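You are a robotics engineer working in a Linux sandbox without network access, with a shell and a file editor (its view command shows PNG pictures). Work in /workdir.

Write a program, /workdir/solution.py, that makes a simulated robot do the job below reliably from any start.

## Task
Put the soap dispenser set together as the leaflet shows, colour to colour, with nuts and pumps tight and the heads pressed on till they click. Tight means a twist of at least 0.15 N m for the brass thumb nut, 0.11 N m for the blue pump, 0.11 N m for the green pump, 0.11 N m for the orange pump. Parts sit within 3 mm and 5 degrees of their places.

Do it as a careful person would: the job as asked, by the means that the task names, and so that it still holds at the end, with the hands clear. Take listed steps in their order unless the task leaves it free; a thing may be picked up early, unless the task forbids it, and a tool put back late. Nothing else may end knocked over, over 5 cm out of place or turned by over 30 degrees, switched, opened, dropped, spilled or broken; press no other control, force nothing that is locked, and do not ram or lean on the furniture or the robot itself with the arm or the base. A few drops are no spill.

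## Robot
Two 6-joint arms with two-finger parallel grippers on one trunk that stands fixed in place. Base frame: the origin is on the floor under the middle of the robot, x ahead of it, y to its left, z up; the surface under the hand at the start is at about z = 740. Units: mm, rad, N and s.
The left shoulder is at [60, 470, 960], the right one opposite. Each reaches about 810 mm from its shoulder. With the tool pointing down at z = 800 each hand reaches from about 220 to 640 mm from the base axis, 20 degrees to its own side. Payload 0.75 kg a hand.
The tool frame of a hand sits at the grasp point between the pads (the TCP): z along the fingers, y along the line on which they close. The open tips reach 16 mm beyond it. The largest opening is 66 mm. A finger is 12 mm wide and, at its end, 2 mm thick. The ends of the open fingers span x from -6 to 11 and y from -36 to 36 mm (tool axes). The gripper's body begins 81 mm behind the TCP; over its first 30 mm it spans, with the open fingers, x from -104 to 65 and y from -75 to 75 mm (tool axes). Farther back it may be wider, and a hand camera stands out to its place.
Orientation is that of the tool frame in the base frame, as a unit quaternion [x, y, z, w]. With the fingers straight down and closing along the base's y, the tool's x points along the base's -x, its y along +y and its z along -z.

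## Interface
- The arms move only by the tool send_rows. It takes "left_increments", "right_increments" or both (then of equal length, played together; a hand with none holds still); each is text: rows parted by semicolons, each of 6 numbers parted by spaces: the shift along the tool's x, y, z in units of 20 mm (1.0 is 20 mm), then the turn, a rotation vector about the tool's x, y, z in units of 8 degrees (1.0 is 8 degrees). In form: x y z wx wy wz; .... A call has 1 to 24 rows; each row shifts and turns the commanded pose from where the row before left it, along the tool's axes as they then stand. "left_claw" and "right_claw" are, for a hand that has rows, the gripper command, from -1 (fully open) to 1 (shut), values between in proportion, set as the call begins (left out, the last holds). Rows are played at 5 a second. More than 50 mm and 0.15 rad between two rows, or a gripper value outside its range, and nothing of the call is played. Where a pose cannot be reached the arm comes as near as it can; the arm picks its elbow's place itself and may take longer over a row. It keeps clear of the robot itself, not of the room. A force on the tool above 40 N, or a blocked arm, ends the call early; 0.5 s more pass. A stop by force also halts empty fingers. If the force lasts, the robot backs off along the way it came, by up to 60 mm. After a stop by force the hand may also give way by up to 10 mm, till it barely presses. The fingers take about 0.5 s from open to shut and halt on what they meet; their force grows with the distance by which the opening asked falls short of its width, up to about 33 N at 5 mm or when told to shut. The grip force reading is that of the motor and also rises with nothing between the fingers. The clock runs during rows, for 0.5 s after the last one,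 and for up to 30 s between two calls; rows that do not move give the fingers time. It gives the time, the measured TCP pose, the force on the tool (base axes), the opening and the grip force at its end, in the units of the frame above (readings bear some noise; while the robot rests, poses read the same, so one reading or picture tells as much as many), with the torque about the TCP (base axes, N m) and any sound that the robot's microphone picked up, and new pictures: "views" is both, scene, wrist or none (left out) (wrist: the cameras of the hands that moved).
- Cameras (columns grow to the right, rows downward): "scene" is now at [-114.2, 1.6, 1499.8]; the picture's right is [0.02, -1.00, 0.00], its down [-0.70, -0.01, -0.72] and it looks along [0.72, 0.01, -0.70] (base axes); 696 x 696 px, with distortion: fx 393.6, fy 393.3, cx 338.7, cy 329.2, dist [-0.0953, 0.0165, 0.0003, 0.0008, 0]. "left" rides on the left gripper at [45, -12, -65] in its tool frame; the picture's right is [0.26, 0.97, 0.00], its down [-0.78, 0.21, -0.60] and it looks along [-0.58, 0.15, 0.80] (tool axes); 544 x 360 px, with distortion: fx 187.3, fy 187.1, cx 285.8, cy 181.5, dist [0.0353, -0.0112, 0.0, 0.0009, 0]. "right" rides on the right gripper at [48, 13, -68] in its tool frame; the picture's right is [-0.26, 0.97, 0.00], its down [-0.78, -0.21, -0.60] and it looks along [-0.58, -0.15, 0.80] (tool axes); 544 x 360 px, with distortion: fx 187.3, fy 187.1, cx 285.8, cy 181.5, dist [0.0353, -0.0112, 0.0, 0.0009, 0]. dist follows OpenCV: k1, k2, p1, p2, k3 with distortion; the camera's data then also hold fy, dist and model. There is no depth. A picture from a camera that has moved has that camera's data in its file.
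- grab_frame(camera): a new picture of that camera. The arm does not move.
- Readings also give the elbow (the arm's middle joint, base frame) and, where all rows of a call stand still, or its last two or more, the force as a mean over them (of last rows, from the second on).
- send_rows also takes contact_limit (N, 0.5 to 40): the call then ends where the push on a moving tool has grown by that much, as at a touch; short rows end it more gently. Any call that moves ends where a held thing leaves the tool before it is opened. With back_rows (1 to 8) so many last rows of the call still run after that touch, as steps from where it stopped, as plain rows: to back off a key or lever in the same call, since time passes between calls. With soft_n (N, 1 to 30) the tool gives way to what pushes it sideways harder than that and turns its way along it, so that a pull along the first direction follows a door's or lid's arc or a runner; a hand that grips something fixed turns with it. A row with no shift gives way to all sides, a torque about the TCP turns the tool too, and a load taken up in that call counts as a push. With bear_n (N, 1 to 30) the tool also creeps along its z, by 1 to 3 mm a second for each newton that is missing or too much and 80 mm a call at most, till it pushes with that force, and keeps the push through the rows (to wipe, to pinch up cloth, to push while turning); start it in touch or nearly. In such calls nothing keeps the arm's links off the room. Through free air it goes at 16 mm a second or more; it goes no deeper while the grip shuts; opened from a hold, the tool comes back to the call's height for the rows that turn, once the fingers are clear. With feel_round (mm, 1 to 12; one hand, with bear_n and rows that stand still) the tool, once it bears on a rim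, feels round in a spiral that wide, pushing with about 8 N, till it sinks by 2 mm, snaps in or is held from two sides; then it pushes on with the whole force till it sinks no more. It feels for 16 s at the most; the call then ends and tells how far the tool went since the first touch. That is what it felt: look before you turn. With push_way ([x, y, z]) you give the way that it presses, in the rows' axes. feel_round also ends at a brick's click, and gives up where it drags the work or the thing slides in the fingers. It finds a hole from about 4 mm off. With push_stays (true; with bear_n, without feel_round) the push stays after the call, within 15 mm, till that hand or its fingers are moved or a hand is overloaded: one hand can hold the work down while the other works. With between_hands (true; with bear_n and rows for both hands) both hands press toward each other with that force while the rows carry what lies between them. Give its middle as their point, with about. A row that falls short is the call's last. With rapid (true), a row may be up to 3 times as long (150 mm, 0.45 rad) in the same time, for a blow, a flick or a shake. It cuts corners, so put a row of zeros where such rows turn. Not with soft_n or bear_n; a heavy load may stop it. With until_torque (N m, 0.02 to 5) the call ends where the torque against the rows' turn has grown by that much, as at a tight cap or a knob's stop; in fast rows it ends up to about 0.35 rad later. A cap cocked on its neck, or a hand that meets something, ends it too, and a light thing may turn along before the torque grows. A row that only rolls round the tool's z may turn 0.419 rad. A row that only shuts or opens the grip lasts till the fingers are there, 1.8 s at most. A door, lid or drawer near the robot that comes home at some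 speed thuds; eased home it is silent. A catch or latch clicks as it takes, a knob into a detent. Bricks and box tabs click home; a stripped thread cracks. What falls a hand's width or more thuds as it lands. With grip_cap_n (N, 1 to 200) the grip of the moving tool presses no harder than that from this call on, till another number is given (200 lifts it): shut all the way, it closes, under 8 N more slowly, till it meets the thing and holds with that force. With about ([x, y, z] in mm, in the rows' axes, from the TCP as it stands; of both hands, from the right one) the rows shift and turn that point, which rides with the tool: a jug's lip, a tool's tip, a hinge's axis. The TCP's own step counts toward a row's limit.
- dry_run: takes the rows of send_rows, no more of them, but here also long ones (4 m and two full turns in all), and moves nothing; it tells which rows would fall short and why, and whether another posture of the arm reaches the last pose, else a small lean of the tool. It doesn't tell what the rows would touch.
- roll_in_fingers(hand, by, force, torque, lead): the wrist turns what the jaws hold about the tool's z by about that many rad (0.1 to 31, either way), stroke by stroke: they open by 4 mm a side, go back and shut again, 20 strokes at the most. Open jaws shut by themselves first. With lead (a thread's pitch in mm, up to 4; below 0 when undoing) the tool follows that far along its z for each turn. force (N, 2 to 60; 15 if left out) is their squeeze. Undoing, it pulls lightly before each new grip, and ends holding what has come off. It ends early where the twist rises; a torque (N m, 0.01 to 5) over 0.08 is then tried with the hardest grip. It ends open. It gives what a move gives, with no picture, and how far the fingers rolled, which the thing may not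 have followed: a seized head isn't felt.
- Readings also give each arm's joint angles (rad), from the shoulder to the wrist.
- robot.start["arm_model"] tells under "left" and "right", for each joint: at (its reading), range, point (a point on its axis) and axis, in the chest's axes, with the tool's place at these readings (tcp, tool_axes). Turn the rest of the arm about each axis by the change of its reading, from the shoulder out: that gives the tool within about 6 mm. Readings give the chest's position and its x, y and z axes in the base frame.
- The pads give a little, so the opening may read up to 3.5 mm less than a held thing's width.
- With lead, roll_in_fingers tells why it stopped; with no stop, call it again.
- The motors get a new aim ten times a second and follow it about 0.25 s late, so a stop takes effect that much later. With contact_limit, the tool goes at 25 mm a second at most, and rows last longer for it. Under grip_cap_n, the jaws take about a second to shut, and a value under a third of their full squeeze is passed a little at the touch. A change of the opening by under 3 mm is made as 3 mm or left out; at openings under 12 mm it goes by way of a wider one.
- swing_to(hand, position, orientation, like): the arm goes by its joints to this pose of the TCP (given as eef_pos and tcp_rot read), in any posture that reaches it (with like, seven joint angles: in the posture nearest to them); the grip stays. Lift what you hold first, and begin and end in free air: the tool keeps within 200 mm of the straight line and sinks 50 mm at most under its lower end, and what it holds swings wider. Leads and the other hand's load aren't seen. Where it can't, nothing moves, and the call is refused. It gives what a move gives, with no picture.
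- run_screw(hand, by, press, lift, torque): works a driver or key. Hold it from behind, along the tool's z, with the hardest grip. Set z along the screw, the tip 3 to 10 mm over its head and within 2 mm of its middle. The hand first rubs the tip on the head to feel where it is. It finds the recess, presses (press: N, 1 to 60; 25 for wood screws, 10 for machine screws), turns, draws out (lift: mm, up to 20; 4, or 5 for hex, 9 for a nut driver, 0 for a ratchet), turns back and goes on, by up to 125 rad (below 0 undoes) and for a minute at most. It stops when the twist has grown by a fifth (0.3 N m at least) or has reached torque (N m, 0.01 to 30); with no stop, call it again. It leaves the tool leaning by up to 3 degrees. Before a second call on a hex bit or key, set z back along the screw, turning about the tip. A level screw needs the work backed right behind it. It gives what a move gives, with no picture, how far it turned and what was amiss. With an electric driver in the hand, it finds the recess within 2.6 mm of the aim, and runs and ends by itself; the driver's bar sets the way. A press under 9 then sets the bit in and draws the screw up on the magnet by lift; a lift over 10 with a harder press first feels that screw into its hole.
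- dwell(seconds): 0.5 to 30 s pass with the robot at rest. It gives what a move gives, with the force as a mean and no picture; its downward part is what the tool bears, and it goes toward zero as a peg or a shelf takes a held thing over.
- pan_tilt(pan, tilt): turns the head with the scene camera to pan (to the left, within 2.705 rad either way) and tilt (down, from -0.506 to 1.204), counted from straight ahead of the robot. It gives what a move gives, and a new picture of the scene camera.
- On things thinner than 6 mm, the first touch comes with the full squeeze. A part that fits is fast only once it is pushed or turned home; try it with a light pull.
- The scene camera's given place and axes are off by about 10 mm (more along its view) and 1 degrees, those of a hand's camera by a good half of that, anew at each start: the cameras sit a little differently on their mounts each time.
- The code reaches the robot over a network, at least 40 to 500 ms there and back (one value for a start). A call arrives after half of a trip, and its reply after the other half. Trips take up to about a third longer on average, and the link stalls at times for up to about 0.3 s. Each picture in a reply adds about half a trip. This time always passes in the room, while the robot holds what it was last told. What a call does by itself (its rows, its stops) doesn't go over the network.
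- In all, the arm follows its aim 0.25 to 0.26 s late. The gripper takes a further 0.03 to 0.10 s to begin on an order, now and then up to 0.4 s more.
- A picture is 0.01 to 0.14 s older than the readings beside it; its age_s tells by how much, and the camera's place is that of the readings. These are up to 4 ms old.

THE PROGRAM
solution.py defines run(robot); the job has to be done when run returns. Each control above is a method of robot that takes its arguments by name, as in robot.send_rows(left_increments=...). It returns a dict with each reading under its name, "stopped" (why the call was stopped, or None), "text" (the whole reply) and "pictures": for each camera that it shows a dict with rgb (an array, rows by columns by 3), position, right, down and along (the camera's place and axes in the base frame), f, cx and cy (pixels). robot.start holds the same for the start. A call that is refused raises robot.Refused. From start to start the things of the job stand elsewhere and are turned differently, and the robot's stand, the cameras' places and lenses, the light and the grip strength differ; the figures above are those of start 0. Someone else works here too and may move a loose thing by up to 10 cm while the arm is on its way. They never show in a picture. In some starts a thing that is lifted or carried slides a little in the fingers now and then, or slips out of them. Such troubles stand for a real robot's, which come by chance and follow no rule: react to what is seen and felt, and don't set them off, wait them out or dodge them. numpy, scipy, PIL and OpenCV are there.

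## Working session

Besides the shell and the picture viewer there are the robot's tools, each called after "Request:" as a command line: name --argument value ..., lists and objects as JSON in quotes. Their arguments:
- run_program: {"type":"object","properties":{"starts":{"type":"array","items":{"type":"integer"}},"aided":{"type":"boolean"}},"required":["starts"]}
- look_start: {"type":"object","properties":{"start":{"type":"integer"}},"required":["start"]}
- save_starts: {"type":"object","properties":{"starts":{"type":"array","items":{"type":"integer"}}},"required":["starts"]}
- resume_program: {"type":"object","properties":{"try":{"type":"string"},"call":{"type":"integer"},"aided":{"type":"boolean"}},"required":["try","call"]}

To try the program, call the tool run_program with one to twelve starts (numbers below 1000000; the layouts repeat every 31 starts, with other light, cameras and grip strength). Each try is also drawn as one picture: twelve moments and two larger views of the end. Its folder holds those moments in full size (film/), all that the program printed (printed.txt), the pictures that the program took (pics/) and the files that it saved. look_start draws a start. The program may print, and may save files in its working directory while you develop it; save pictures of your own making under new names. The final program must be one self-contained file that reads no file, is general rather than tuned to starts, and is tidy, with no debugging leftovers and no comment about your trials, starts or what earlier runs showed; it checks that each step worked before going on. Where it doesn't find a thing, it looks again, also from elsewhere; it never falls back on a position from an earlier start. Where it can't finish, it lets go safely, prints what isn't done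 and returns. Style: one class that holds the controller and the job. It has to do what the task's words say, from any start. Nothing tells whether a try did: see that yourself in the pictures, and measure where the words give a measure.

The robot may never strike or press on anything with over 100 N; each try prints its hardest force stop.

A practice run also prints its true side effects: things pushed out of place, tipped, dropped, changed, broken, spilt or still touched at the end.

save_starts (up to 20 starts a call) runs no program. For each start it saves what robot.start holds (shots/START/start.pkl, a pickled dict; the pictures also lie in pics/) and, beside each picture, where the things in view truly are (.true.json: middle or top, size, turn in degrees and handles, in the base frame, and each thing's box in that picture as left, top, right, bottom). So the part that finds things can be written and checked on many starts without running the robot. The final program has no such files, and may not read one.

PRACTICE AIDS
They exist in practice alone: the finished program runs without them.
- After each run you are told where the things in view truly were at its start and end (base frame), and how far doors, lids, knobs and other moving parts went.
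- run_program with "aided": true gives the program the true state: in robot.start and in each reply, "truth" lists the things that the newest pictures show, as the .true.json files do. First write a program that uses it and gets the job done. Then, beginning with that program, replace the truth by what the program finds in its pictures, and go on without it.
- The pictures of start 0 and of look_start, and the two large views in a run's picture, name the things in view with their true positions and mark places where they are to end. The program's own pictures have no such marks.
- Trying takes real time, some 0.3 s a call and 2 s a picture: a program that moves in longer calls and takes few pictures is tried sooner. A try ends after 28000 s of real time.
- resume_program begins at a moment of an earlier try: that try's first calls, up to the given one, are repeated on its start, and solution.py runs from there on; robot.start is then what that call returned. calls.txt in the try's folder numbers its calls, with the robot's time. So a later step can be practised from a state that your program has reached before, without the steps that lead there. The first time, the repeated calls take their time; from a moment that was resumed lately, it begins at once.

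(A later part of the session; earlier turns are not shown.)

```bash
cd /workdir && cat src/e_motion.py
```

```text
# --------------------------------------------------------------- the program

STIFFNESS = np.array([72.0, 230, 260, 80, 90, 10.4])
SAG = np.array([0, 3.0, 2.15, 8, 8, 0]) / 1000
FRICTION = np.array([2.3, 3.8, 3.3, 3, 3.3, 2.6]) / 1000
FRICTION_UNDER_LOAD = 0.0015
ROW_UNITS = np.r_[[20.0] * 3, [np.radians(8)] * 3]
BAR_WEIGHT, FULL_GRIP = 2.8, 200
NO_PUSH = np.zeros(6)
ORDER = ([f"{colour} bottle" for colour in COLOURS[::-1]] + ["neck bar", "left nut", "right nut"]
         + [f"{colour} {kind}" for kind in ("pump", "head") for colour in COLOURS])

# Heights above its seat at which a part hovers, is stirred and has surely entered, for each mouth that it passes.
MOUTHS = {"bottle": [(27, 15, 8)], "bar": [(29, 13.5, 6.5)], "nut": [(10, 1.5, 3)],
          "pump": [(114, 102, 95), (15, 5, 5)], "head": [(10, 1.5, 3)]}
# How widely a part is stirred: a radius and a turn.
STIRS = {"bottle": (2.0, 0.04), "bar": (1.2, 0.008), "nut": (1.0, 0), "pump": (1.8, 0), "head": (1.6, 0)}
# A thread's travel and pitch, the grips (N) that run it down and tighten it, and the twist (N m) to reach.
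THREADS = {"nut": Record(travel=6.5, pitch=1.0, light=12, firm=18, firmest=30, tight=0.2),
           "pump": Record(travel=4.4, pitch=3.0, light=9, firm=15, firmest=24, tight=0.15)}
SNUG, LONG_STROKE, SHORT_STROKE = 0.06, 3.3, 0.8
BOTTLE_PLAY = np.radians(6.0)
SNAP_TRAVEL = 6.0
# How far, and by how many degrees, a fixture may be dragged out of the way.
DRAGS = {"pump holder": Record(distances=(35, 70, 110, 160), turns=(0, 20, -20, 40, -40)),
         "stand": Record(distances=(12, 24), turns=(0, 8, -8))}
Setback = RuntimeError


class Assembler:
    """Holds the controller, what is known of the table, and the job."""

    def __init__(self, robot):
        self.robot = robot
        self.reading = robot.start
        self.arms = {}
        for hand in HANDS:
            q = self.read_joints(hand)
            self.arms[hand] = Record(offset=np.zeros(6), mount=MOUNTS[hand], aim=q - SAG * gravity_torque(hand, q),
                                     goal=q, drag=np.zeros(6), push=np.zeros(6),
                                     held=None, grip=None, hold=None, sight=None)
        self.things, self.homes, self.area = {}, {}, None
        self.fitted, self.done, self.lost = [], [], set()
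        self.sunk, self.dragged = dict.fromkeys(ORDER, 0.0), {}
        self.trying, self.failed = None, []
        self.floor = TABLE + 125

    # ---- moving the arms

    def read_joints(self, hand):
        """The motors' angles, refined by the finer reading of the tool's place."""
        q = np.delete(np.array(self.reading[hand + "_joint angles"], float), 2)
        place = forward(hand, q)[:3, 3]
        J = jacobian(hand, q, place)[:3]
        return q + J.T @ np.linalg.solve(J @ J.T + 2e4 * np.eye(3), self.reading[hand + "_eef_pos"] - place)

    def joints(self, hand):
        return self.read_joints(hand) + self.arms[hand].offset

    def tool(self, hand):
        return forward(hand, self.joints(hand))

    def target(self, hand):
        return forward(hand, self.arms[hand].goal)

    def gap(self, hand):
        return float(self.reading[hand + "_finger_gap"])

    def note(self, reply):
        if "time" in reply:
            self.reading = reply
        return reply

    def command_for(self, hand, q):
        """The motors' aim that brings the soft joints to q, against weight, friction and the wanted push."""
        arm = self.arms[hand]
        wrench = arm.push + np.r_[0, 0, BAR_WEIGHT * (arm.held == "neck bar"), 0, 0, 0]
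        torque = jacobian(hand, q, apply(forward(hand, q), PAD)).T @ (wrench * [0.001, 0.001, 0.001, 1, 1, 1])
        load = gravity_torque(hand, q)
        friction = FRICTION + FRICTION_UNDER_LOAD * np.abs(load - torque)
        return q - arm.offset - SAG * load + arm.drag * friction + torque / STIFFNESS

    def note_stop(self, hand):
        """A stop leaves the motors aiming at about where the arm has got to; the next swing makes that exact."""
        arm = self.arms[hand]
        arm.goal, arm.drag, arm.push = self.joints(hand), np.zeros(6), np.zeros(6)
        arm.aim = self.command_for(hand, arm.goal)

    def send(self, hand, aims, **options):
        """Plays a list of the motors' aims; a stop is a setback, unless it is the one on torque that was asked for."""
        arm = self.arms[hand]
        poses = [forward(hand, aim) for aim in [arm.aim] + aims]
        rows = []
        for before, after in zip(poses, poses[1:]):
            step = to_vector(inverse(before) @ after)
            parts = int(max(np.linalg.norm(step[:3]) / 48, np.linalg.norm(step[3:]) / 0.145)) + 1
            marks = [between(before, after, k / parts) for k in range(parts + 1)]
            rows += [to_vector(inverse(a) @ b) / ROW_UNITS for a, b in zip(marks, marks[1:])]
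        arm.aim = aims[-1]
        for first in range(0, len(rows), 24):
            text = "; ".join(" ".join(f"{value:.5f}" for value in row) for row in rows[first:first + 24])
            reply = self.note(self.robot.send_rows(**{hand + "_increments": text}, **options))
            if reply["stopped"] or "out of reach" in reply["text"]:
                self.note_stop(hand)
                if "torque grew" in (reply["stopped"] or ""):
                    break
                raise Setback(f"the {hand} arm stopped: {reply['stopped'] or 'out of reach'}")
        return reply

    def play(self, hand, path, push=None, **options):
        """Moves through joint angles; a push (N and N m, base axes) is given for each of them or for the last."""
        arm = self.arms[hand]
        pushes = arm.push if push is None else np.array(push, float)
        if pushes.ndim == 1:
            pushes = np.linspace(arm.push, pushes, len(path) + 1)[1:]
        aims = []
        for q, arm.push in zip(path, pushes):
            arm.drag = np.clip(arm.drag + (q - arm.goal) / 0.0012, -1, 1)
            arm.goal = q
            aims.append(self.command_for(hand, q))
        return self.send(hand, aims, **options)

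    def follow(self, hand, poses, **options):
        path = joint_path(hand, poses, self.arms[hand].goal)
        if path is None:
            raise Setback(f"the {hand} arm can't follow its way")
        return self.play(hand, path, **options)

    def slide(self, hand, T, step=20.0, **options):
        """Moves the tool along a straight line."""
        return self.follow(hand, straight(self.target(hand), T, step), **options)

    def settle(self, hand):
        """Corrects what the soft joints fell short, by their readings; much of that means an obstacle."""
        arm = self.arms[hand]
        extra = np.zeros(6)
        for count in range(4):
            miss = np.linalg.norm((apply(self.target(hand), PAD) - apply(self.tool(hand), PAD)) * [1, 1, 0.6])
            if miss < 1.2 or count == 3:
                break
            short = arm.goal - self.joints(hand)
            extra = (extra + 0.5 * np.clip(short, -0.008, 0.008)) * (arm.drag * np.sign(short) > 0.9)
            arm.drag = np.clip(short / 0.002, -1, 1)
            self.send(hand, [self.command_for(hand, arm.goal) + extra])
        if miss > 5:
            raise Setback(f"something is in the {hand} hand's way")

    def swing(self, hand, q):
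        """Goes by the joints, in shorter swings if need be; this also sets the commanded pose anew."""
        arm = self.arms[hand]
        length = np.abs((q - arm.goal) * SWEEP).max()
        if length < 1:
            arm.drag = np.clip((q - self.joints(hand)) / 0.002, -1, 1)
            aim = self.command_for(hand, q)
            T = forward(hand, aim)
            try:
                reply = self.note(self.robot.swing_to(
                    hand=hand, position=T[:3, 3].tolist(), like=np.insert(aim, 2, 0).tolist(),
                    orientation=Rotation.from_matrix(T[:3, :3]).as_quat().tolist()))
            except self.robot.Refused as refusal:
                if length < 0.08:
                    raise Setback(f"the {hand} arm can't swing: {refusal}") from None
            else:
                arm.aim, arm.goal = aim, q
                if reply["stopped"]:
                    self.note_stop(hand)
                    raise Setback(f"the {hand} arm stopped: {reply['stopped']}")
                return
        halfway = [arm.goal + share * (q - arm.goal) for share in (0.5, 0.35, 0.65)]
        self.swing(hand, max(halfway, key=lambda stop: min(abs(stop[4]), 0.3)))
        self.swing(hand, q)

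    def set_gap(self, hand, gap, rows=2, **options):
        claw = float(np.clip(1 - 2 * gap / OPEN, -1, 1))
        return self.send(hand, [self.arms[hand].aim] * rows, **{hand + "_claw": claw}, **options)

    def look(self, hand):
        """A new view of a hand's camera, with the fingers blanked out."""
        arm = self.arms[hand]
        view = new_view(self.send(hand, [arm.aim], views="wrist")["pictures"][hand], arm.mount)
        paint(view.hidden, view, finger_ends(self.gap(hand)).pieces + finger_roots(self.gap(hand)), np.eye(4))
        view.hidden = cv2.dilate(view.hidden, np.ones((7, 7), np.uint8))
        view.hand, view.joints = hand, self.read_joints(hand)
        view.T = camera_pose(view, arm.offset, arm.mount)
        if self.gap(hand) > OPEN - 3:
            arm.sight = Record(K=view.K, lens=view.lens, hidden=view.hidden)
        if arm.held:
            self.measure_grip(hand, view)
        return view

    def measure_grip(self, hand, view):
        """Finds the held part in the fingers, and blanks it out of the view."""
        arm, tool = self.arms[hand], self.tool(hand)
        thing, hold = self.things[arm.held], arm.hold
        if self.is_empty(hand):
            raise Setback(f"the {arm.held} isn't in the fingers")
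        if arm.held not in ORDER:
            return
        fit = fit_grip(view, thing.shape, tool, hold.grip, hold.swell or (0.0, 0.8), self.obstacles())
        if fit.share > 0.3:
            arm.grip = inverse(tool) @ fit.T
            if fit.slid or not hold.swell:
                hold.grip, hold.swell = arm.grip, (fit.swell, 0.4)
        thing.T = tool @ arm.grip
        covered = paint(np.zeros_like(view.hidden), view, thing.shape.pieces, thing.T)
        view.hidden = view.hidden | cv2.dilate(covered, np.ones((7, 7), np.uint8))

    def is_empty(self, hand):
        return self.gap(hand) < max(self.arms[hand].hold.move.width - 8, 0.8)

    def obstacles(self, *left_out):
        """What stands on the table, but for what a hand holds and the names that are left out."""
        held = [arm.held for arm in self.arms.values()]
        return [thing for name, thing in self.things.items() if name not in held and name not in left_out]

    def balls(self, hand):
        """The hand with what it holds."""
        arm = self.arms[hand]
        balls = hand_balls(round(self.gap(hand)))
        return np.vstack([balls, carried(self.things[arm.held].shape, arm.grip)]) if arm.held else balls

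    def withdraw(self, hand):
        """Draws the hand, with what it holds, out into the open."""
        arm, T = self.arms[hand], self.target(hand)
        ways = ways_up(T) if arm.held else ways_back(T)
        way = (way_out(hand, arm.goal, self.balls(hand), self.obstacles(), ways)
               or way_out(hand, arm.goal, self.balls(hand), [], ways))
        if way is None:
            self.swing(hand, raised(hand, arm.goal, STANDOFF))
        for stop in way.stops if way else ():
            self.slide(hand, stop, 10)

    def swing_clear(self, hand, q):
        """Swings to joint angles by a way that is free, if need be after drawing back."""
        for count in range(2):
            if count:
                self.withdraw(hand)
            way = route(hand, self.arms[hand].goal, q, self.balls(hand), self.obstacles(), self.floor)
            for stop in way or ():
                self.swing(hand, stop)
            if way:
                return
        raise Setback(f"the {hand} arm has no free way")

    def park(self, hand):
        if np.abs(self.arms[hand].goal - PARKED).max() > 0.1:
            self.swing_clear(hand, PARKED)

    def travel(self, hand, q):
        """Goes to joint angles, with the other arm out of the way."""
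        self.park(OTHER[hand])
        self.swing_clear(hand, q)
```

```bash
cd /workdir && cat src/f_survey.py; cat src/h_job.py src/z_run.py
```

```text
    # ---- finding the stand, calibrating and surveying

    def find_stand(self):
        """Finds the stand roughly with the head's camera."""
        for pan, tilt in ((0, 0.85), (0.3, 0.75), (-0.3, 0.75)):
            picture = self.note(self.robot.pan_tilt(pan=pan, tilt=tilt))["pictures"]["scene"]
            axes = np.array([picture[name] for name in ("right", "down", "along")]).T
            view = new_view(picture, pose(axes, picture["position"]), near=False)
            fit = find_plate([view], STAND, TABLE, *WORKSPACE)
            if fit.share > 0.4:
                self.things["stand"] = Record(shape=STAND, T=fit.T)
                self.things["leaflet"] = Record(shape=LEAFLET, T=find_leaflet([view], fit.T))
                return
        raise Setback("the stand is not to be seen")

    def view_stand(self, hand, count=10):
        """Views of the stand from postures that differ as much as they can, each with the stand's edges in it."""
        stand = self.things["stand"].T
        target = apply(stand, (0, -40 * MIRROR[hand], 30))
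        poses = aimed_at(target, 215, range(-180, 180, 20), (5, 20, 35, 50), range(-180, 180, 45))
        q, cost = rate(hand, poses, hand_balls(OPEN), self.obstacles(), self.floor, least=25)
        q, poses = q[cost < 3], poses[cost < 3]
        marks = np.c_[q * [5, 3, 3, 0.8, 1.5, 0.7], 3 * poses[:, :2, 2]]
        chosen = [np.argmax(np.linalg.norm(marks - marks.mean(0), axis=1))]
        while len(chosen) < count:
            chosen.append(np.argmax(np.linalg.norm(marks[:, None] - marks[chosen], axis=2).min(1)))
        views = []
        for view in self.tour(hand, q[chosen]):
            rough = max((fit_shape([view], STAND, lambda x: nudged(T, x), (12, 12, 12, 0.05, 0.05, 0.05), (9, 6, 4, 3, 2))
                         for T in plate_guesses([view], STAND, TABLE, stand[:2, 3], (70, 70))), key=lambda fit: fit.share)
            view.match = match_edges(view, STAND, rough.T, 2) if rough.share > 0.35 else None
            views.append(view)
        return views

    def tour(self, hand, stops):
        """Views from postures, the nearest one next; those that can't be got at are left out."""
        stops = list(stops)
        while stops:
            q = stops.pop(np.argmin([np.abs((q - self.arms[hand].goal) * SWEEP).sum() for q in stops]))
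            try:
                self.travel(hand, q)
            except Setback:
                continue
            yield self.look(hand)

    def calibrate(self, views):
        """Fits both arms' joint offsets and camera mounts, and the stand's pose, to views of the stand."""
        first = self.things["stand"].T
        fingers = {hand: match_fingers([view for view in views if view.hand == hand], MOUNTS[hand]) for hand in HANDS}

        def unpack(x):
            return ({hand: (x[at:at + 6], nudged(MOUNTS[hand], x[at + 6:at + 12])) for hand, at in zip(HANDS, (3, 15))},
                    nudged(first, np.r_[x[:2], 0, 0, 0, x[2]]))

        def gaps(x):
            arms, stand = unpack(x)
            return np.concatenate([edge_gaps(view.match, inverse(camera_pose(view, *arms[view.hand])) @ stand)
                                   for view in views if view.match]
                                  + [edge_gaps(fingers[hand], inverse(arms[hand][1])) for hand in HANDS])

        spread = np.r_[25, 25, 0.03, np.tile([0.018, 0.008, 0.008, 0.05, 0.03, 0.035, 6, 5, 6, 0.008, 0.008, 0.008], 2)]
        x = zero = np.zeros(len(spread))
        for tolerance, reach in ((30, 0), (8, 0), (3, 4), (1.5, 2), (1.0, 2), (0.8, 0)):
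            x = robust_fit(gaps, x, zero, spread, tolerance)
            arms, stand = unpack(x)
            for view in views if reach else ():
                view.T = camera_pose(view, *arms[view.hand])
                view.match = match_edges(view, STAND, stand, reach)
        for hand, arm in self.arms.items():
            arm.goal = arm.goal - arm.offset + arms[hand][0]
            arm.offset, arm.mount = arms[hand]
        leaflet = self.things["leaflet"]
        self.things["stand"].T, leaflet.T = stand, stand @ inverse(first) @ leaflet.T
        return min(fit_level([view for view in views if view.hand == hand], STAND, stand, reaches=(2,)).share
                   for hand in HANDS)

    def view_table(self, hand, cells, count, distances=(190, 230)):
        """Views that between them show points on the table from near by, from above and more than once."""
        sight = self.arms[hand].sight
        poses = []
        for spot in cells[np.linspace(0, len(cells) - 1, min(len(cells), 14)).astype(int)]:
            toward = np.degrees(np.arctan2(*(spot - SHOULDER[hand])[1::-1]))
            poses += [aimed_at(spot, distance, toward + np.array([0, 30, -30]), range(0, 61, 15),
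                               (0, 60, -60, 120, -120, 160, -160)) for distance in distances]
        poses = np.vstack(poses)
        q, cost = rate(hand, poses, hand_balls(OPEN), self.obstacles(), self.floor, least=25)
        able = np.argsort(cost)[:min(np.isfinite(cost).sum(), 700)]
        quality = np.zeros((len(able), len(cells)))
        tall = [thing for thing in self.obstacles() if thing.shape.high[2] > 100]
        for row, T in zip(quality, poses[able]):
            sight.T = T @ self.arms[hand].mount
            rays = sight.T[:3, 3] - cells
            distance = np.linalg.norm(rays, axis=1)
            shown = in_sight(sight, project(sight, cells), 20) & (rays @ sight.T[:3, 2] < 0)
            shown[shown] = unobstructed(sight, cells[shown], tall, 8)
            row[:] = shown * np.clip(2 - distance / 280, 0, 1) * np.minimum(1.2 * rays[:, 2] / distance, 1)
        need, stops = np.ones(len(cells)), []
        for _ in range(min(count, len(able))):
            best = np.argmax(quality @ need / (1 + 0.04 * cost[able]))
            stops.append(q[able[best]])
            need *= 1 - 0.65 * quality[best]
            quality[np.linalg.norm(poses[able, :3, 3] - poses[able[best], :3, 3], axis=1) < 30] *= 0.5
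        return list(self.tour(hand, stops))

    def view_area(self, centre, reach, count):
        """Views of a stretch of the table, each empty hand taking its own side."""
        cells = level_grid(centre, reach, TABLE + 12, 40).reshape(-1, 3)
        views = []
        for hand in [hand for hand in HANDS if not self.arms[hand].held]:
            side = cells if self.arms[OTHER[hand]].held else cells[MIRROR[hand] * cells[:, 1] < 30]
            if len(side) > len(cells) / 4:
                self.set_gap(hand, OPEN)
                views += self.view_table(hand, side, count)
        return views

    def place(self, name, T):
        """Notes where a thing is; what is fitted to the stand goes with it."""
        motion = T @ inverse(self.things[name].T)
        self.things[name].T = T
        for other in self.fitted if name == "stand" else ():
            self.things[other].T = motion @ self.things[other].T

    def locate(self, name, views, centre, reach):
        """Finds a thing in views of a stretch of the table; False if it doesn't show."""
        shape, others = SHAPES[name], self.obstacles(name, *self.lost)
        if shape.kind in RESTING and shape is not BAR:
            fit = find_part(views, shape, others, centre, reach)
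            found = fit is not None and fit.score > 0.3
        else:
            heights = (TABLE + REST.high[2], TABLE) if shape is BAR else (TABLE,)
            fit = max((find_plate(views, shape, height, centre, reach, others) for height in heights),
                      key=lambda fit: fit.share)
            found = fit.share > 0.35
        if found:
            self.things.setdefault(name, Record(shape=shape, T=fit.T))
            self.place(name, fit.T)
        return found

    def is_on_seat(self, name, views):
        """Whether a part that was last seen by its seat is there still, seated or perched on the mouth."""
        if name not in ORDER or not self.homes or self.support_of(name) not in ["stand"] + self.fitted:
            return False
        thing, seat = self.things[name], self.seat_of(name)
        if np.linalg.norm((thing.T - seat)[:2, 3]) > 40:
            return False
        last, views = thing.T, best_views(views, apply(seat, thing.shape.middle), 4)
        turn = heading(inverse(seat) @ last) if thing.shape.kind == "head" else 0
        thing.T = seat @ pose(rot_z(turn), -self.sunk[name] * UP)
        if views and self.sits(name, views):
            self.fitted += [name] * (name not in self.fitted)
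            return True
        thing.T = last
        if name in self.fitted:
            self.fitted.remove(name)
        return bool(views) and self.refit(name, views, (5, 5, 8, 0.15, 0.15, 0.15), 0.55)

    def search(self, name):
        """Looks for a thing where it was last seen, and then all over the table."""
        areas = [(*WORKSPACE, 11), (WORKSPACE[0], np.add(WORKSPACE[1], 40), 14)]
        if name in self.things:
            thing = self.things[name]
            areas.insert(0, (apply(thing.T, thing.shape.middle)[:2], (130, 130), 5))
        views = []
        self.floor = TABLE + SHAPES[name].high[2]
        for centre, reach, count in areas:
            views += self.view_area(centre, reach, count)
            if views and (self.is_on_seat(name, views) or self.locate(name, views, centre, reach)):
                self.lost.discard(name)
                self.floor = TABLE
                return
        raise Setback(f"the {name} is not to be found")

    def survey(self):
        """Calibrates the arms and finds all things on the table."""
        for hand in HANDS:
            self.set_gap(hand, OPEN)
            self.park(hand)
        self.find_stand()
        views = []
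        for hand in HANDS:
            views += self.view_stand(hand)
        if self.calibrate(views) < 0.4:
            raise Setback("the arms and the stand don't agree")
        views += self.view_area(*WORKSPACE, 11)
        self.things["leaflet"].T = find_leaflet(views, self.things["stand"].T)
        for name in [name for name in list(SHAPES)[1:] if not self.locate(name, views, *WORKSPACE)]:
            self.search(name)
        self.things["rest"] = Record(shape=REST, T=shifted(self.things["neck bar"].T, -REST.high[2] * UP))
        self.things["left nut"], self.things["right nut"] = sorted(
            (self.things["left nut"], self.things["right nut"]), key=lambda nut: -nut.T[1, 3])
        self.homes = {name: thing.T for name, thing in self.things.items()}
        self.area = ConvexHull([apply(thing.T, thing.shape.middle)[:2] for thing in self.obstacles("leaflet")]).equations
        self.floor = TABLE

    # ---- the job

    def holder_of(self, name):
        return next((hand for hand, arm in self.arms.items() if arm.held == name), None)

    def best_pick(self, name, later=None):
        thing, things = self.things[name], self.obstacles(name)
        return first_free(self.ranked(pick_moves(thing.shape, thing.T, self.goals(name), things, later, self.area)),
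                          thing.shape, things)

    def fetch(self, name, later=None):
        """Gets a part into a hand, unless it is in one."""
        for _ in range(4):
            if self.holder_of(name):
                return self.holder_of(name)
            move = self.best_pick(name, later)
            if move:
                self.pick_up(name, move)
            else:
                self.make_way(name)
        raise Setback(f"the {name} can't be got at")

    def make_way(self, name):
        """Moves the thing that keeps the hands from a part."""
        thing = self.things[name]
        gains = {}
        for other in [other for other in ORDER + list(DRAGS) if other != name and other not in self.fitted]:
            room = clearance(part_balls(thing.shape), thing.T[None], [self.things[other]], floor=0, ample=140)[0]
            if room < 140 and not (other == "stand" and self.fitted):
                gains[other] = min(pick_cost(thing.shape, thing.T, self.obstacles(name, other)), 50) + room / 30
        for other in sorted(gains, key=gains.get):
            if other in DRAGS:
                move = self.best_drag(other, self.freeing_goals(other, name))
                if move:
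                    self.dragged.setdefault(other, self.things[other].T)
                    return self.drag(other, move)
            elif self.best_pick(other, self.obstacles(other)):
                return self.set_aside(other, self.obstacles(other))
        raise Setback(f"the {name} can't be got at")

    def freeing_goals(self, name, part):
        """Where to drag a fixture so that a part can be taken, the best place first."""
        fixture, thing, goals = self.things[name], self.things[part], []
        for far in DRAGS[name].distances:
            for goal in drag_goals(fixture, far, DRAGS[name].turns, self.obstacles(name), self.area):
                motion = goal @ inverse(fixture.T)
                after = {key: Record(shape=other.shape, T=motion @ other.T) if key == name or rides_on(fixture, other) else other
                         for key, other in self.things.items()}
                cost = pick_cost(thing.shape, after.pop(part).T, list(after.values()))
                goals.append((cost + far / 50 + 2 * abs(heading(motion)), goal))
            if sum(cost < 9 for cost, _ in goals) > 2:
                break
        return [goal for cost, goal in sorted(goals, key=lambda entry: entry[0])[:25] if np.isfinite(cost)]

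    def best_drag(self, name, goals):
        """The grasp that drags a fixture to the first of some goals that an arm can bring it to."""
        fixture, things = self.things[name], self.obstacles(name)
        for goal in goals:
            move = first_free(self.ranked(drag_moves(fixture, goal, things)), fixture.shape, things, False)
            if move:
                move.goal = goal
                return move
        return None

    def drag(self, name, move):
        """Drags a fixture over the table, with what lies on it."""
        hand, fixture = move.hand, self.things[name]
        riders = [key for key in ORDER if rides_on(fixture, self.things[key])]
        self.take(name, move)
        start, hold = fixture.T, inverse(fixture.T) @ self.target(hand)
        goal = pose(rot_z(heading(move.goal @ inverse(start))) @ start[:3, :3], np.r_[move.goal[:2, 3], start[2, 3]])
        self.follow(hand, [T @ hold for T in straight(start, goal, 6)])
        self.let_go(hand)
        for key in riders:
            self.things[key].T = fixture.T @ inverse(start) @ self.things[key].T
        self.lost.update(riders)
        self.withdraw(hand)
        self.sight(name, [self.look(hand)])
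        for key in riders:
            self.search(key)

    def put_back(self, name):
        """Drags a fixture that was in the way back to where it stood."""
        fixture, home = self.things[name], self.dragged[name]
        if np.linalg.norm((fixture.T - home)[:2, 3]) > 30 or abs(heading(home @ inverse(fixture.T))) > np.radians(15):
            goals = [shifted(home, way) for way in [0, *ring(10, 10, 0, sides=8), *ring(22, 22, 0, sides=8)]]
            move = self.best_drag(name, (goal for goal in goals if sweeps_clear(fixture, goal, self.obstacles(name))))
            if move is None:
                raise Setback(f"the {name} can't be put back")
            self.drag(name, move)
            self.put_back(name)

    def set_aside(self, name, later):
        move = self.stopover(self.fetch(name, later), later)
        if move is None:
            raise Setback(f"there is no place for the {name}")
        self.lay_down(move)

    def keep_in_reach(self, name):
        """Frees a part, and moves it if it could not be got at any more once the bottles and the bar are in."""
        thing = self.things[name]

        def later():
            return [Record(shape=other.shape, T=self.seat_of(key) if key in ORDER[:4] else other.T)
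                    for key, other in self.things.items() if key != name]

        if not self.holder_of(name) and np.isinf(pick_cost(thing.shape, thing.T, self.obstacles(name))):
            self.make_way(name)
        if self.holder_of(name) or (pick_cost(thing.shape, thing.T, later())
                                    > min(max(pick_cost(thing.shape, thing.T, self.obstacles(name)) + 3, 8), 99)):
            self.set_aside(name, later())

    def fit(self, name):
        """Seats a part, by way of the table where the first grip won't do, and makes it fast."""
        for _ in range(5):
            if name in self.fitted:
                break
            hand = self.fetch(name)
            direct = self.fitting(hand)
            detour = None if direct and direct.cost < DETOUR + 5 else self.stopover(hand)
            if direct and (detour is None or direct.cost < detour.cost):
                self.seat(name, direct)
            elif detour:
                self.lay_down(detour)
        if name not in self.fitted:
            raise Setback(f"the {name} can't be brought to its place")
        kind = SHAPES[name].kind
        if kind in THREADS:
            self.tighten(name)
        elif kind == "head":
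            self.press_on(name)
        self.done.append(name)

    def free_hands(self):
        """Notes what isn't held any more, lets go of what is fixed, and draws the hands back from it."""
        for hand, arm in self.arms.items():
            if np.abs(arm.goal - PARKED).max() < 0.1 and not arm.held:
                continue
            self.play(hand, [self.joints(hand)] * 3, push=NO_PUSH)
            if arm.held:
                self.things[arm.held].T = self.tool(hand) @ arm.grip
                if self.is_empty(hand):
                    self.lost.add(arm.held)
                    arm.held = None
                elif arm.held in self.fitted or arm.held not in ORDER:
                    self.let_go(hand)
            if not arm.held and self.gap(hand) < 32:
                self.set_gap(hand, self.gap(hand) + SLACK)
            self.swing(hand, self.joints(hand))
            if clearance(self.balls(hand), self.target(hand)[None], self.obstacles())[0] < 15:
                self.withdraw(hand)

    def recover(self):
        """After a setback: gets the hands clear and looks for what has got away."""
        self.free_hands()
        for name in sorted(self.lost, key=list(SHAPES).index):
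            self.search(name)

    def attempt(self, step, *arguments):
        """Runs a step, and after a setback again."""
        self.failed = []
        for count in range(8):
            self.trying = None
            try:
                if count:
                    self.recover()
                return step(*arguments)
            except (Setback, ValueError, self.robot.Refused) as setback:
                print(setback)
                reason = str(setback)
                self.failed += [self.trying] if self.trying else []
        raise Setback(reason)

    def assemble(self):
        self.attempt(self.survey)
        for name in ORDER[4:]:
            self.attempt(self.keep_in_reach, name)
        for name in ORDER:
            self.attempt(self.fit, name)

    def rest_arms(self):
        """Puts down what a hand still holds, and parks both."""
        for hand, arm in self.arms.items():
            if arm.held:
                self.lay_down(self.stopover(hand) or arm.hold.move)
            self.park(hand)

    def work(self):
        """Does the job; where it can't, it leaves all in a safe state and says what is left."""
        left = []
        try:
            self.assemble()
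        except Setback as setback:
            left.append(f"{setback}; not fitted: " + ", ".join(name for name in ORDER if name not in self.done))
            self.lost.clear()
            with suppress(Setback):
                self.free_hands()
        for step in [(self.rest_arms,)] + [(self.put_back, name) for name in self.dragged] + [(self.rest_arms,)]:
            try:
                self.attempt(*step)
            except Setback as setback:
                left.append(str(setback))
        print("Not done: " + "; ".join(left) if left else "The set is put together.")


def run(robot):
    Assembler(robot).work()
```

```bash
cd /workdir && cat src/g_handling.py; cat dev/trace.py; cat mk.py; cat dev/s.sh; cat dev/ed.py
```

```text
    # ---- taking things up and putting them down

    def refit(self, name, views, spread=None, least=0.35):
        """Fits a thing anew to views from near by; False if it isn't seen where it was thought to be."""
        thing = self.things[name]
        if spread is None and (thing.shape.kind not in RESTING or thing.shape is BAR):
            spread = (4, 4, 0.8, 0.002, 0.002, 0.02)
        T = thing.T
        if name in self.fitted or thing.shape.kind not in RESTING:
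            height = self.seat_of(name)[2, 3] - self.sunk[name] if name in self.fitted else TABLE
            T = pose(rot_z(heading(T)), np.r_[T[:2, 3], height])
        parts = [part for part in ORDER[:4] if name == "stand" and part in self.fitted and part not in self.lost]
        fit = fit_part(views, stand_with(*parts) if parts else thing.shape, T, spread, reaches=(9, 6, 4, 3, 2),
                       blockers=self.obstacles(name, *self.lost, *parts))
        if fit.share > least:
            self.place(name, fit.T)
        return fit.share > least

    def glimpse(self, name, views):
        """Refits a thing, and first the stand if it is fitted to that; False if it doesn't show."""
        if name not in self.fitted:
            return self.refit(name, views)
        self.refit("stand", views)
        return self.refit(name, views, (1.5, 1.5, 2, 0.01, 0.01, 0.1))

    def sight(self, name, views):
        """Refits a thing that has to be there."""
        if not self.glimpse(name, views):
            self.lost.update([name] + ["stand"] * (name in self.fitted))
            self.trying = None
            raise Setback(f"the {name} isn't where it was")

    def peek(self, hand, name, view):
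        """A view from a little aside, where the held part hides less of a thing."""
        thing, T = self.things[name], self.target(hand)

        def shown(way):
            moved = Record(**{**vars(view), "T": shifted(view.T, way)})
            return len(outline(moved, thing.shape, thing.T, self.obstacles(name))[0])

        for way in sorted(ring(65, 65, 10, sides=8), key=shown, reverse=True):
            if way_out(hand, self.arms[hand].goal, self.balls(hand), self.obstacles(), [[way]]):
                self.slide(hand, shifted(T, way), 12)
                view = self.look(hand)
                self.slide(hand, T, 12)
                break
        return view

    def ranked(self, moves):
        """Moves from the best to the worst; those like one that has gone wrong cost more."""
        for move in moves:
            move.cost += 3 * sum(move.hand == bad.hand and np.abs(move.q - bad.q).max() < 0.35 for bad in self.failed)
        return sorted(moves, key=lambda move: move.cost)

    def reach_for(self, name, move):
        """Brings the open hand round a thing, correcting by sight."""
        hand, thing, self.trying = move.hand, self.things[name], move
        self.set_gap(hand, move.opening)
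        self.travel(hand, move.entry.q)
        views = [self.look(hand)]
        self.sight(name, views)
        for stop in move.entry.stops[-2::-1]:
            self.slide(hand, thing.T @ inverse(move.T) @ stop, 10)
            views.append(self.look(hand))
            self.sight(name, views)
        for other, neighbour in self.things.items():
            near = np.linalg.norm(apply(neighbour.T, neighbour.shape.corners) - thing.T[:3, 3], axis=1).min() < 110
            if near and other not in (name, "leaflet", *self.fitted) and name not in self.fitted:
                self.refit(other, views)
        way = straight(self.target(hand), thing.T @ move.grasp, 8)
        if clearance(hand_balls(move.opening), np.array(way), self.obstacles()).min() < 0.3:
            raise Setback(f"there is no room to take the {name} that way")
        self.follow(hand, way)
        self.settle(hand)

    def take(self, name, move):
        """Grips a thing and measures how it sits in the fingers."""
        hand, arm, thing = move.hand, self.arms[move.hand], self.things[name]
        self.reach_for(name, move)
        self.set_gap(hand, 0, grip_cap_n=FULL_GRIP)
        arm.held, arm.grip = name, inverse(self.tool(hand)) @ thing.T
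        arm.grip[1, 3] -= apply(arm.grip, apply(move.grasp, PAD))[1]
        arm.hold = Record(move=move, grip=arm.grip, swell=None)
        return self.look(hand)

    def pick_up(self, name, move):
        self.take(name, move)
        self.withdraw(move.hand)
        self.look(move.hand)

    def let_go(self, hand):
        """Takes the strain off the arm and opens the fingers."""
        arm = self.arms[hand]
        self.things[arm.held].T, arm.held = self.tool(hand) @ arm.grip, None
        self.play(hand, [self.joints(hand)] * 2, push=NO_PUSH)
        self.set_gap(hand, arm.hold.move.opening)

    def hold_table(self, hand):
        """The grip that a hand has, as a table of grasps."""
        arm = self.arms[hand]
        row = Record(**{**vars(arm.hold.move), "pose": inverse(arm.grip), "cost": 0})
        return table_of(self.things[arm.held].shape.kind, [row])

    def stopover(self, hand, later=None):
        """The best way to lay the held part down, to be taken up anew or later on."""
        name = self.arms[hand].held
        thing, things, hold = self.things[name], self.obstacles(), self.hold_table(hand)
        places = [(0, self.homes[name])] if thing.shape is BAR else free_places(thing.shape, thing.T, things + (later or []), self.area)
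        fittings = fitting_costs(thing.shape, self.goals(name), later or things)
        stops = stopovers(thing.shape, places, [(hand, hold, 0)], fittings, later or things)
        return first_free(self.ranked(put_moves(hand, hold, stops, things, 40, DETOUR)), thing.shape, things)

    def lay_down(self, move):
        hand, arm, self.trying = move.hand, self.arms[move.hand], move
        name = arm.held
        self.travel(hand, move.lift.q)
        self.look(hand)
        for stop in move.lift.stops[-2::-1]:
            self.slide(hand, stop, 10)
        tool = move.T @ inverse(arm.grip)
        lowest = apply(move.T, self.things[name].shape.corners)[:, 2].min()
        self.slide(hand, shifted(tool, (max(lowest, TABLE) - lowest - 1.5) * UP), 6)
        self.let_go(hand)
        self.withdraw(hand)
        self.things[name].T = move.T
        self.sight(name, [self.look(hand)])

    # ---- fitting the parts

    def support_of(self, name):
        colour, kind = name.split()
        return {"pump": colour + " bottle", "head": colour + " pump"}.get(kind, "stand")

    def seat_of(self, name):
        """Where a part sits before it is tightened or pressed; pumps and heads go by what bears them."""
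        seat = self.things["stand"].T @ pose(None, (0, *SEATS[name]))
        support = self.support_of(name)
        if support in self.fitted:
            bearer = self.things[support]
            seat[:2, 3] = apply(bearer.T, (0, 0, bearer.shape.high[2]))[:2]
        return seat

    def goals(self, name):
        """The poses in which a part may be seated, each with a cost. A head can be turned to the front afterwards."""
        seat = self.seat_of(name)
        if SHAPES[name].kind != "head":
            return [(0, seat)]
        return [(abs(turn) / 120, seat @ pose(rot_z(np.radians(180 + turn)))) for turn in range(-180, 180, 30)]

    def fitting(self, hand):
        """The best way to bring the held part down onto its seat."""
        name = self.arms[hand].held
        hold, lift = self.hold_table(hand), LIFT[SHAPES[name].kind]
        for move in self.ranked(put_moves(hand, hold, self.goals(name), self.obstacles(), lift, hold.fitting)):
            tool = forward(hand, move.q)
            move.rise = joint_path(hand, straight(tool, shifted(tool, (lift + 10) * UP), 15), move.q)
            if move.rise:
                return move
        return None

    def peck(self, hand, goal, hover, stirred, entered, radius, turn):
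        """Lifts the tool, lowers it toward a goal, stirs, and lowers it on."""
        start, above = self.target(hand), shifted(goal, hover * UP)
        stops = [start, shifted(start, max(above[2, 3] - start[2, 3], 0) * UP), above, shifted(goal, stirred * UP)]
        poses = [T for a, b, step in zip(stops, stops[1:], (6, 8, 3)) for T in straight(a, b, step)]
        for a in np.arange(1, 9) * np.pi / 4:
            stir = radius * min(a / 1.5, 1) * np.array([np.cos(a), np.sin(a), 0])
            poses.append(shifted(turned_about(stops[-1], apply(goal, PAD), turn * np.sin(2 * a)), stir))
        self.follow(hand, poses + straight(stops[-1], shifted(goal, min(entered - 3, stirred) * UP), 3))

    def seat(self, name, move):
        """Sets the held part on its counterpart by sight, and feels for the mouth where it is caught."""
        hand, arm, kind = move.hand, self.arms[move.hand], SHAPES[name].kind
        spin, self.trying = pose(rot_z(heading(inverse(self.seat_of(name)) @ move.T))), move

        def goal():
            return self.seat_of(name) @ spin @ inverse(arm.grip)

        def miss():
            return (self.tool(hand) @ arm.grip)[:3, 3] - self.seat_of(name)[:3, 3]

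        self.travel(hand, move.rise[-1])
        support, views = self.support_of(name), [self.look(hand)]
        if kind == "bar" or not self.glimpse(support, views):
            views.append(self.peek(hand, support, views[0]))
            self.sight(support, views)
        for hover, stirred, entered in MOUTHS[kind]:
            for count in range(15):
                if count % 3 == 0:
                    self.slide(hand, shifted(goal(), hover * UP), 8)
                    views = views[-2:] + [self.look(hand)]
                    self.glimpse(support, views)
                radius, turn = STIRS[kind]
                aside = 0.55 * radius * np.sqrt(count) * np.array([np.cos(2.4 * count), np.sin(2.4 * count), 0])
                self.peck(hand, shifted(goal(), aside), hover, stirred, entered, radius, turn)
                if entered < miss()[2] < stirred:
                    self.slide(hand, shifted(goal(), miss() * [1, 1, 0] + (entered - 5) * UP), 4)
                if miss()[2] < entered:
                    break
            else:
                self.slide(hand, shifted(self.target(hand), (LIFT[kind] - miss()[2]) * UP), 8)
                raise Setback(f"the {name} doesn't go in")
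        for _ in range(3):
            self.slide(hand, shifted(goal(), miss() * [1, 1, 0] - 2.5 * UP), 4)
            if miss()[2] < 2:
                break
            self.peck(hand, self.target(hand), 0, 0, 3, *STIRS[kind])
        self.let_go(hand)
        self.fitted.append(name)
        self.things[name].T, self.sunk[name] = self.seat_of(name) @ spin, 0.0
        self.leave(hand, name)

    def sits(self, name, views):
        """Whether a part is seen to sit upright in its place."""
        self.refit("stand", views)
        seen = self.refit(name, views, (1, 1, 5, 0.03, 0.03, 0.1))
        off = self.things[name].T[:3, 3] - self.seat_of(name)[:3, 3] + self.sunk[name] * UP
        entered = MOUTHS[SHAPES[name].kind][-1][2]
        return seen and np.abs(off[:2]).max() < 3.5 and -8 < off[2] < max(entered, 4) and lean(self.things[name].T) < 5

    def leave(self, hand, name):
        """Draws the open hand back from a fitted part, and checks that it sits right."""
        self.withdraw(hand)
        if not self.sits(name, [self.look(hand)]):
            self.lost.update((name, "stand"))
            raise Setback(f"the {name} doesn't seem to sit right")

    # ---- turning and pressing

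    def swing_round(self, hand, axis, angle, step=0.14, **options):
        """Turns the tool about the vertical through a point, and tells how far it got."""
        start = self.target(hand)
        turns = np.linspace(0, angle, int(abs(angle) / step) + 2)[1:]
        self.follow(hand, [turned_about(start, axis, turn) for turn in turns], **options)
        return angle / 2 + wrap(heading(self.target(hand) @ inverse(start)) - angle / 2)

    def best_turn(self, name, angles):
        thing, things = self.things[name], self.obstacles(name)
        move = first_free(self.ranked(turn_moves(thing.shape, thing.T, angles, things)), thing.shape, things, False)
        if move is None:
            raise Setback(f"no hand can turn the {name}")
        return move

    def tighten(self, name):
        """Runs a nut or pump down with a light grip till it is snug, then turns it slowly till the twist is reached."""
        thing, thread = self.things[name], THREADS[SHAPES[name].kind]
        move = self.best_turn(name, [-LONG_STROKE])
        hand, stops, turned, firm = move.hand, 0, 0.0, thread.firm
        self.reach_for(name, move)
        while turned < 4 * np.pi * thread.travel / thread.pitch:
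            self.centre_on(name, move)
            self.set_gap(hand, 0, grip_cap_n=firm if stops else thread.light)
            if self.gap(hand) < move.width - 6:
                raise Setback(f"the fingers miss the {name}")
            stroke = max(move.angle, -SHORT_STROKE) if stops else move.angle
            angle = self.swing_round(hand, thing.T[:3, 3], stroke, SHORT_STROKE / 23.5 if stops else 0.14,
                                     until_torque=thread.tight if stops else SNUG)
            if stops and not self.reading["stopped"]:
                firm = min(1.25 * firm, thread.firmest)
            stops = stops + 1 if self.reading["stopped"] else 0
            turned -= angle
            self.sunk[name] = min(self.sunk[name] - angle * thread.pitch / (2 * np.pi), thread.travel)
            if stops > 2 and self.sunk[name] < thread.travel / 3 and not self.failed:
                raise Setback(f"the {name} stops too early")
            if stops > 2:
                return self.finish_turning(name, move)
            self.set_gap(hand, move.opening)
            if stops:
                self.swing(hand, self.joints(hand))
            self.swing_round(hand, thing.T[:3, 3], -angle)
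        raise Setback(f"the {name} doesn't get tight")

    def centre_on(self, name, move):
        """Sets the open hand on a part's axis, a little toward where the stand began, so that it doesn't wander."""
        hand, thing = move.hand, self.things[name]
        self.sight(name, [self.look(hand)])
        thing.T = pose(move.T[:3, :3], np.r_[thing.T[:2, 3], self.seat_of(name)[2, 3] - self.sunk[name]])
        home = apply(self.homes["stand"] @ inverse(self.things["stand"].T), thing.T[:3, 3]) - thing.T[:3, 3]
        self.slide(hand, shifted(thing.T @ move.grasp, np.clip(0.2 * home, -1.5, 1.5) * [1, 1, 0]), 5)

    def finish_turning(self, name, move):
        """Lets go of a tight part. A pump has turned its bottle to the end of its play, which is taken back."""
        hand, thing = move.hand, self.things[name]
        if thing.shape.kind == "pump":
            self.swing_round(hand, thing.T[:3, 3], BOTTLE_PLAY, 0.02)
        self.set_gap(hand, move.opening)
        self.swing(hand, self.joints(hand))
        self.sunk[name] = THREADS[thing.shape.kind].travel
        thing.T[2, 3] = self.seat_of(name)[2, 3] - self.sunk[name]
        self.leave(hand, name)

    def askew(self, name):
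        """The turn that brings a head's spout to the front."""
        return wrap(heading(self.things["stand"].T) + np.pi - heading(self.things[name].T))

    def press_on(self, name):
        """Turns a head's spout to the front and presses the head down till it clicks."""
        thing = self.things[name]
        for _ in range(5):
            angle = self.askew(name)
            move = self.best_turn(name, [angle, angle - 2 * np.pi * np.sign(angle)])
            hand = move.hand
            self.take(name, move)
            self.swing_round(hand, thing.T[:3, 3], move.angle)
            for _ in range(3):
                self.refit("stand", [self.look(hand)])
                if not np.radians(1.2) < abs(self.askew(name)) < np.radians(15):
                    break
                self.swing_round(hand, thing.T[:3, 3], self.askew(name))
            clicked = abs(self.askew(name)) < np.radians(2.5) and any(self.press(hand, force) for force in (23, 28, 33, 38))
            self.let_go(hand)
            if clicked:
                self.sunk[name] = SNAP_TRAVEL
            self.leave(hand, name)
            if clicked:
                return
        raise Setback(f"the {name} doesn't click")

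    def press(self, hand, force):
        """Presses straight down and eases off again in one move; True if that made a click."""
        pushes = np.outer([0.2, 0.4, 0.6, 0.7, 0.8, 0.9, 1, 1, 1, 0.8, 0.6, 0.4, 0.2, 0, 0], [0, 0, -force, 0, 0, 0])
        down = joint_path(hand, [shifted(self.tool(hand), -3 * UP)], self.arms[hand].goal)
        try:
            self.play(hand, down * len(pushes), push=pushes)
        except Setback as setback:
            print(setback)
        return "snap" in self.reading["text"]


import pickle, time, traceback, base64, zlib
np.set_printoptions(suppress=True,linewidth=200,precision=1)
_print=print; _tf=open('trace.txt','w')
def print(*a,**k):
    _print(*[('SETBACK %s'%x if isinstance(x,Exception) else x) for x in a],file=_tf,flush=True)
STATE=globals().get('STATE'); STOP=globals().get('STOP'); TRIES=globals().get('TRIES',1); SHOTS=globals().get('SHOTS',())
SHN={id(v):k for k,v in {**SHAPES,'leaflet':LEAFLET,'rest':REST}.items()}
SHI={**SHAPES,'leaflet':LEAFLET,'rest':REST}
LOG=[]; CTX=['']; FITS=[]
def tname(n):
    c,k=(n.split()+[''])[:2]
    return {'bottle':c+' dispenser bottle','nut':'brass thumb nut','head':c+' pump head'}.get(k,{'stand':'dispenser stand','rest':'bar rest'}.get(n,n))
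def wrapfit(f,tag):
    def g(views,shape,*a,**k):
        fit=f(views,shape,*a,**k)
        if CTX[0]: FITS.append((tag,fit.share,fit.swell))
        if CTX[0] and ('all' in SHOTS or shape.kind in SHOTS or (fit.share<.4 and CTX[0]!='near')):
            v=views if tag=='grip' else views[-1]; c=Record(**vars(v)); c.layers={}; c.match=None; c.rgb=v.rgb.clip(0,255).round().astype('uint8')
            LOG.append(dict(tag=tag,ctx=CTX[0],view=c,shape=SHN.get(id(shape),'stand'),T=fit.T,share=fit.share,args=[x for x in a if isinstance(x,np.ndarray)],time=CTX[1]))
        return fit
    return g
fit_grip=wrapfit(fit_grip,'grip'); _fit_part=fit_part
class Stop(Exception): pass
class Dev(Assembler):
    def __init__(s,robot):
        super().__init__(robot); s.truth=[]; s.t0=time.time(); s.depth=0; s.calls=0
        if STATE:
            d=pickle.loads(zlib.decompress(base64.b64decode(STATE)))
            for t in d['things'].values(): t.shape=SHI[t.shape]
            vars(s).update(d)
            for t in s.things.values(): t.T[:3,:3]=Rotation.from_matrix(t.T[:3,:3]).as_matrix()
    def p(s,*a): print('%4.0f'%s.reading['time'],' '*s.depth+str(a[0]),*a[1:],flush=True)
    def note(s,r):
        if r.get('truth'): s.truth=r['truth']
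        if 'time' in r:
            ex=[l for l in r['text'].split('\n') if ('leant' in l or 'heard' in l or 'touch' in l)]
            if ex: print('     !',*ex)
        return super().note(r)
    def true(s,name,near=None):
        c=[t for t in s.truth if t['name']==tname(name)]
        if not c: return None
        near=s.things[name].T[:3,3] if near is None else near
        return min(c,key=lambda t:np.linalg.norm(np.array(t['centre'])-near))
    def err(s,name):
        t=s.true(name)
        if t is None: return '?'
        th=s.things[name]; sh=STAND if th.shape.kind=='stand' else th.shape
        return '%s l%.0f/%s'%(apply(th.T,(sh.low+sh.high)/2)-t['centre'],lean(th.T),t['tilt'])
    def rel(s,name):
        t,st=s.true(name),s.true('stand')
        if t is None or st is None: return '?'
        R=rot_z(np.radians(st['yaw']+90)); return '%s yaw %s tilt %s stand %s %s'%(R.T@(np.array(t['centre'])-st['centre'])+[0,-SEATS[name][0],63],t['yaw']-st['yaw'],t['tilt'],st['centre'][:2],st['yaw'])
    def checkpoint(s,tag):
        d={k:v for k,v in vars(s).items() if k not in('robot','reading','truth','t0','depth','calls')}
        d['things']={k:Record(**{**vars(t),'shape':SHN[id(t.shape)]}) for k,t in s.things.items()}
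        pickle.dump(d,open('state_%07.1f_%s.pkl'%(s.reading['time'],tag.replace(' ','_')),'wb'))
    def measure_grip(s,hand,view):
        CTX[:]=['grip',s.reading['time']]; a=s.arms[hand]; g=a.grip; n=a.held; FITS.append(('',0,0))
        try: super().measure_grip(hand,view)
        finally:
            CTX[0]=''; d=to_vector(pose(None,-PAD)@a.grip@inverse(g)@pose(None,PAD))
            s.p('grip %.2f/%.1f gap %.1f'%(*FITS[-1][1:],s.gap(hand)),'d',d[:3],np.degrees(d[3:]).round(),'err',s.err(n))
    def refit(s,name,views,*a,**k):
        global fit_part
        CTX[:]=['near' if name!=getattr(s,'subject','') and name!='stand' else 'refit',s.reading['time']]; fit_part=wrapfit(_fit_part,'part'); T=s.things[name].T
        try: ok=super().refit(name,views,*a,**k)
        finally: CTX[0]=''; fit_part=_fit_part
        if not getattr(s,'quiet',0) or not ok: s.p('refit',name,'%.2f/%.1f'%FITS[-1][1:],'d',s.things[name].T[:3,3]-T[:3,3],'err',s.err(name))
        return ok
    def peck(s,hand,goal,*a):
        super().peck(hand,goal,*a); n=s.arms[hand].held
        s.p('peck',(s.tool(hand)@s.arms[hand].grip)[:3,3]-s.seat_of(n)[:3,3])
    def swing_round(s,hand,axis,angle,*a,**o):
        r=super().swing_round(hand,axis,angle,*a,**o)
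        if 'until_torque' in o and (s.reading['stopped'] or o['until_torque']>SNUG) or not s.quiet or (0<angle<.2): s.p('turn %.0f/%.0f %s gap %.1f/%.0f'%(np.degrees(r),np.degrees(angle),o.get('until_torque',''),s.gap(hand),s.reading[hand+'_finger_force']),s.rel(s.subject),(s.true(s.subject.split()[0]+' bottle') or {}).get('yaw',''))
        return r
    def attempt(s,step,*a):
        tag=step.__name__+' '+(a[0] if a and isinstance(a[0],str) else '')
        if s.things and not (s.fitted and 'keep' in tag) and not (a and a[0] in s.done): s.checkpoint(tag)
        if STOP and STOP in tag: raise Stop
        if TRIES==1: return step(*a)
        return super().attempt(step,*a)
    def recover(s):
        s.checkpoint('recover'); super().recover()
    def survey(s):
        if not s.homes: super().survey()
    def keep_in_reach(s,name):
        if not s.fitted: super().keep_in_reach(name)
    def fit(s,name):
        if name not in s.done: super().fit(name); s.p('DONE',name,s.rel(name),'real %.0f'%(time.time()-s.t0))
def mv(m): return '%s c%.0f w%d tilt%.0f e%.2f%s'%(m.hand,m.cost,m.width,180-lean(forward(m.hand,m.q)),m.q[2],' turn%.0f'%np.degrees(m.angle) if hasattr(m,'angle') else '')
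def traced(name):
    f=getattr(Dev,name)
    def g(s,*a,**k):
        s.p(name.upper(),*[x if isinstance(x,(str,int)) else mv(x) for x in a if isinstance(x,(str,int)) or hasattr(x,'cost')]); s.depth+=1
        if a and isinstance(a[0],str) and a[0] in s.things: s.subject=a[0]
        q=getattr(s,'quiet',0); s.quiet=name=='tighten'
        try: return f(s,*a,**k)
        finally: s.depth-=1; s.quiet=q
    g.__name__=name; setattr(Dev,name,g)
for n in ('peek','reach_for','seat','lay_down','tighten','press_on','search','make_way','recover','leave','press','drag','put_back'):
    if hasattr(Dev,n): traced(n)
def run(robot):
    x=Dev(robot)
    try: x.work()
    except Stop: pass
    except Exception: print(''.join(traceback.format_exc().splitlines(True)[-9:]))
    finally:
        _print(len(x.done),'done; real %.0f'%(time.time()-x.t0)); x.checkpoint('end'); pickle.dump(LOG[-150:],open('log.pkl','wb'))
#!/usr/bin/env python3
"""mk.py [KEY=val ...] [from=RUN:tagpart] : builds the traced solution.py;  mk.py final : the plain one"""
import sys,glob,base64,zlib,re
src=''.join(open(f).read() for f in sorted(glob.glob('/workdir/src/[a-y]_*.py')))
if sys.argv[1:]==['final']: open('/workdir/solution.py','w').write(src+open('/workdir/src/z_run.py').read()); sys.exit()
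head='\n'; tail=''
for a in sys.argv[1:]:
    k,v=a.split('=',1)
    if k=='from':
        run,tag=v.split(':'); d=glob.glob('/workdir/runs/'+run+'*')[0]; f=sorted(glob.glob(d+'/state_*'+tag+'*.pkl'))[0]; t=float(f.split('state_')[1].split('_')[0])
        calls=[l.split() for l in open(d+'/calls.txt')]; n=[c[0] for c in calls if c[0].isdigit() and abs(float(c[1])-t)<.11]
        print('resume',d.split('/')[-1],'call',n,f.split('/')[-1]); head+='STATE=%r\n'%base64.b64encode(zlib.compress(open(f,'rb').read()))
    elif k=='with': tail+=open(v).read()
    else: head+='%s=%s\n'%(k,v)
open('/workdir/solution.py','w').write(src+head+open('/workdir/dev/trace.py').read()+tail)
#!/bin/bash
# s.sh RUN.. : setbacks and endings
for r in "$@"; do for d in /workdir/runs/${r}_*; do echo "== $(basename $d) done $(grep -c ' DONE' $d/trace.txt) last $(grep -E '^ *[0-9]+ ' $d/trace.txt | tail -1 | awk '{print $1}')"
awk '/^ *[0-9]+ /{t=$1} /^ *[0-9]+ +(REACH_FOR|SEAT|LAY_DOWN|TIGHTEN|PRESS_ON|DRAG|SEARCH|LEAVE)/{c=$2" "$3" "$4} /SETBACK|Error|^ +! /{print "  ",t,c,"|",substr($0,1,130)}' $d/trace.txt | grep -v 'heard: snap' | head -${N:-8}; done; done
def sub(path, old, new, count=1):
    path=path if '/' in path else __import__('glob').glob('/workdir/src/'+path+'*.py')[0]
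    s=open(path).read(); assert old in s, (path, old); assert count!=1 or s.count(old)==1, ('many',path,old); open(path,'w').write(s.replace(old,new))
def swap(path, start, end, new):
    path=path if '/' in path else __import__('glob').glob('/workdir/src/'+path+'*.py')[0]
    s=open(path).read(); a=s.index(start); b=s.index(end,a+1) if end else len(s); open(path,'w').write(s[:a]+new+s[b:])
```

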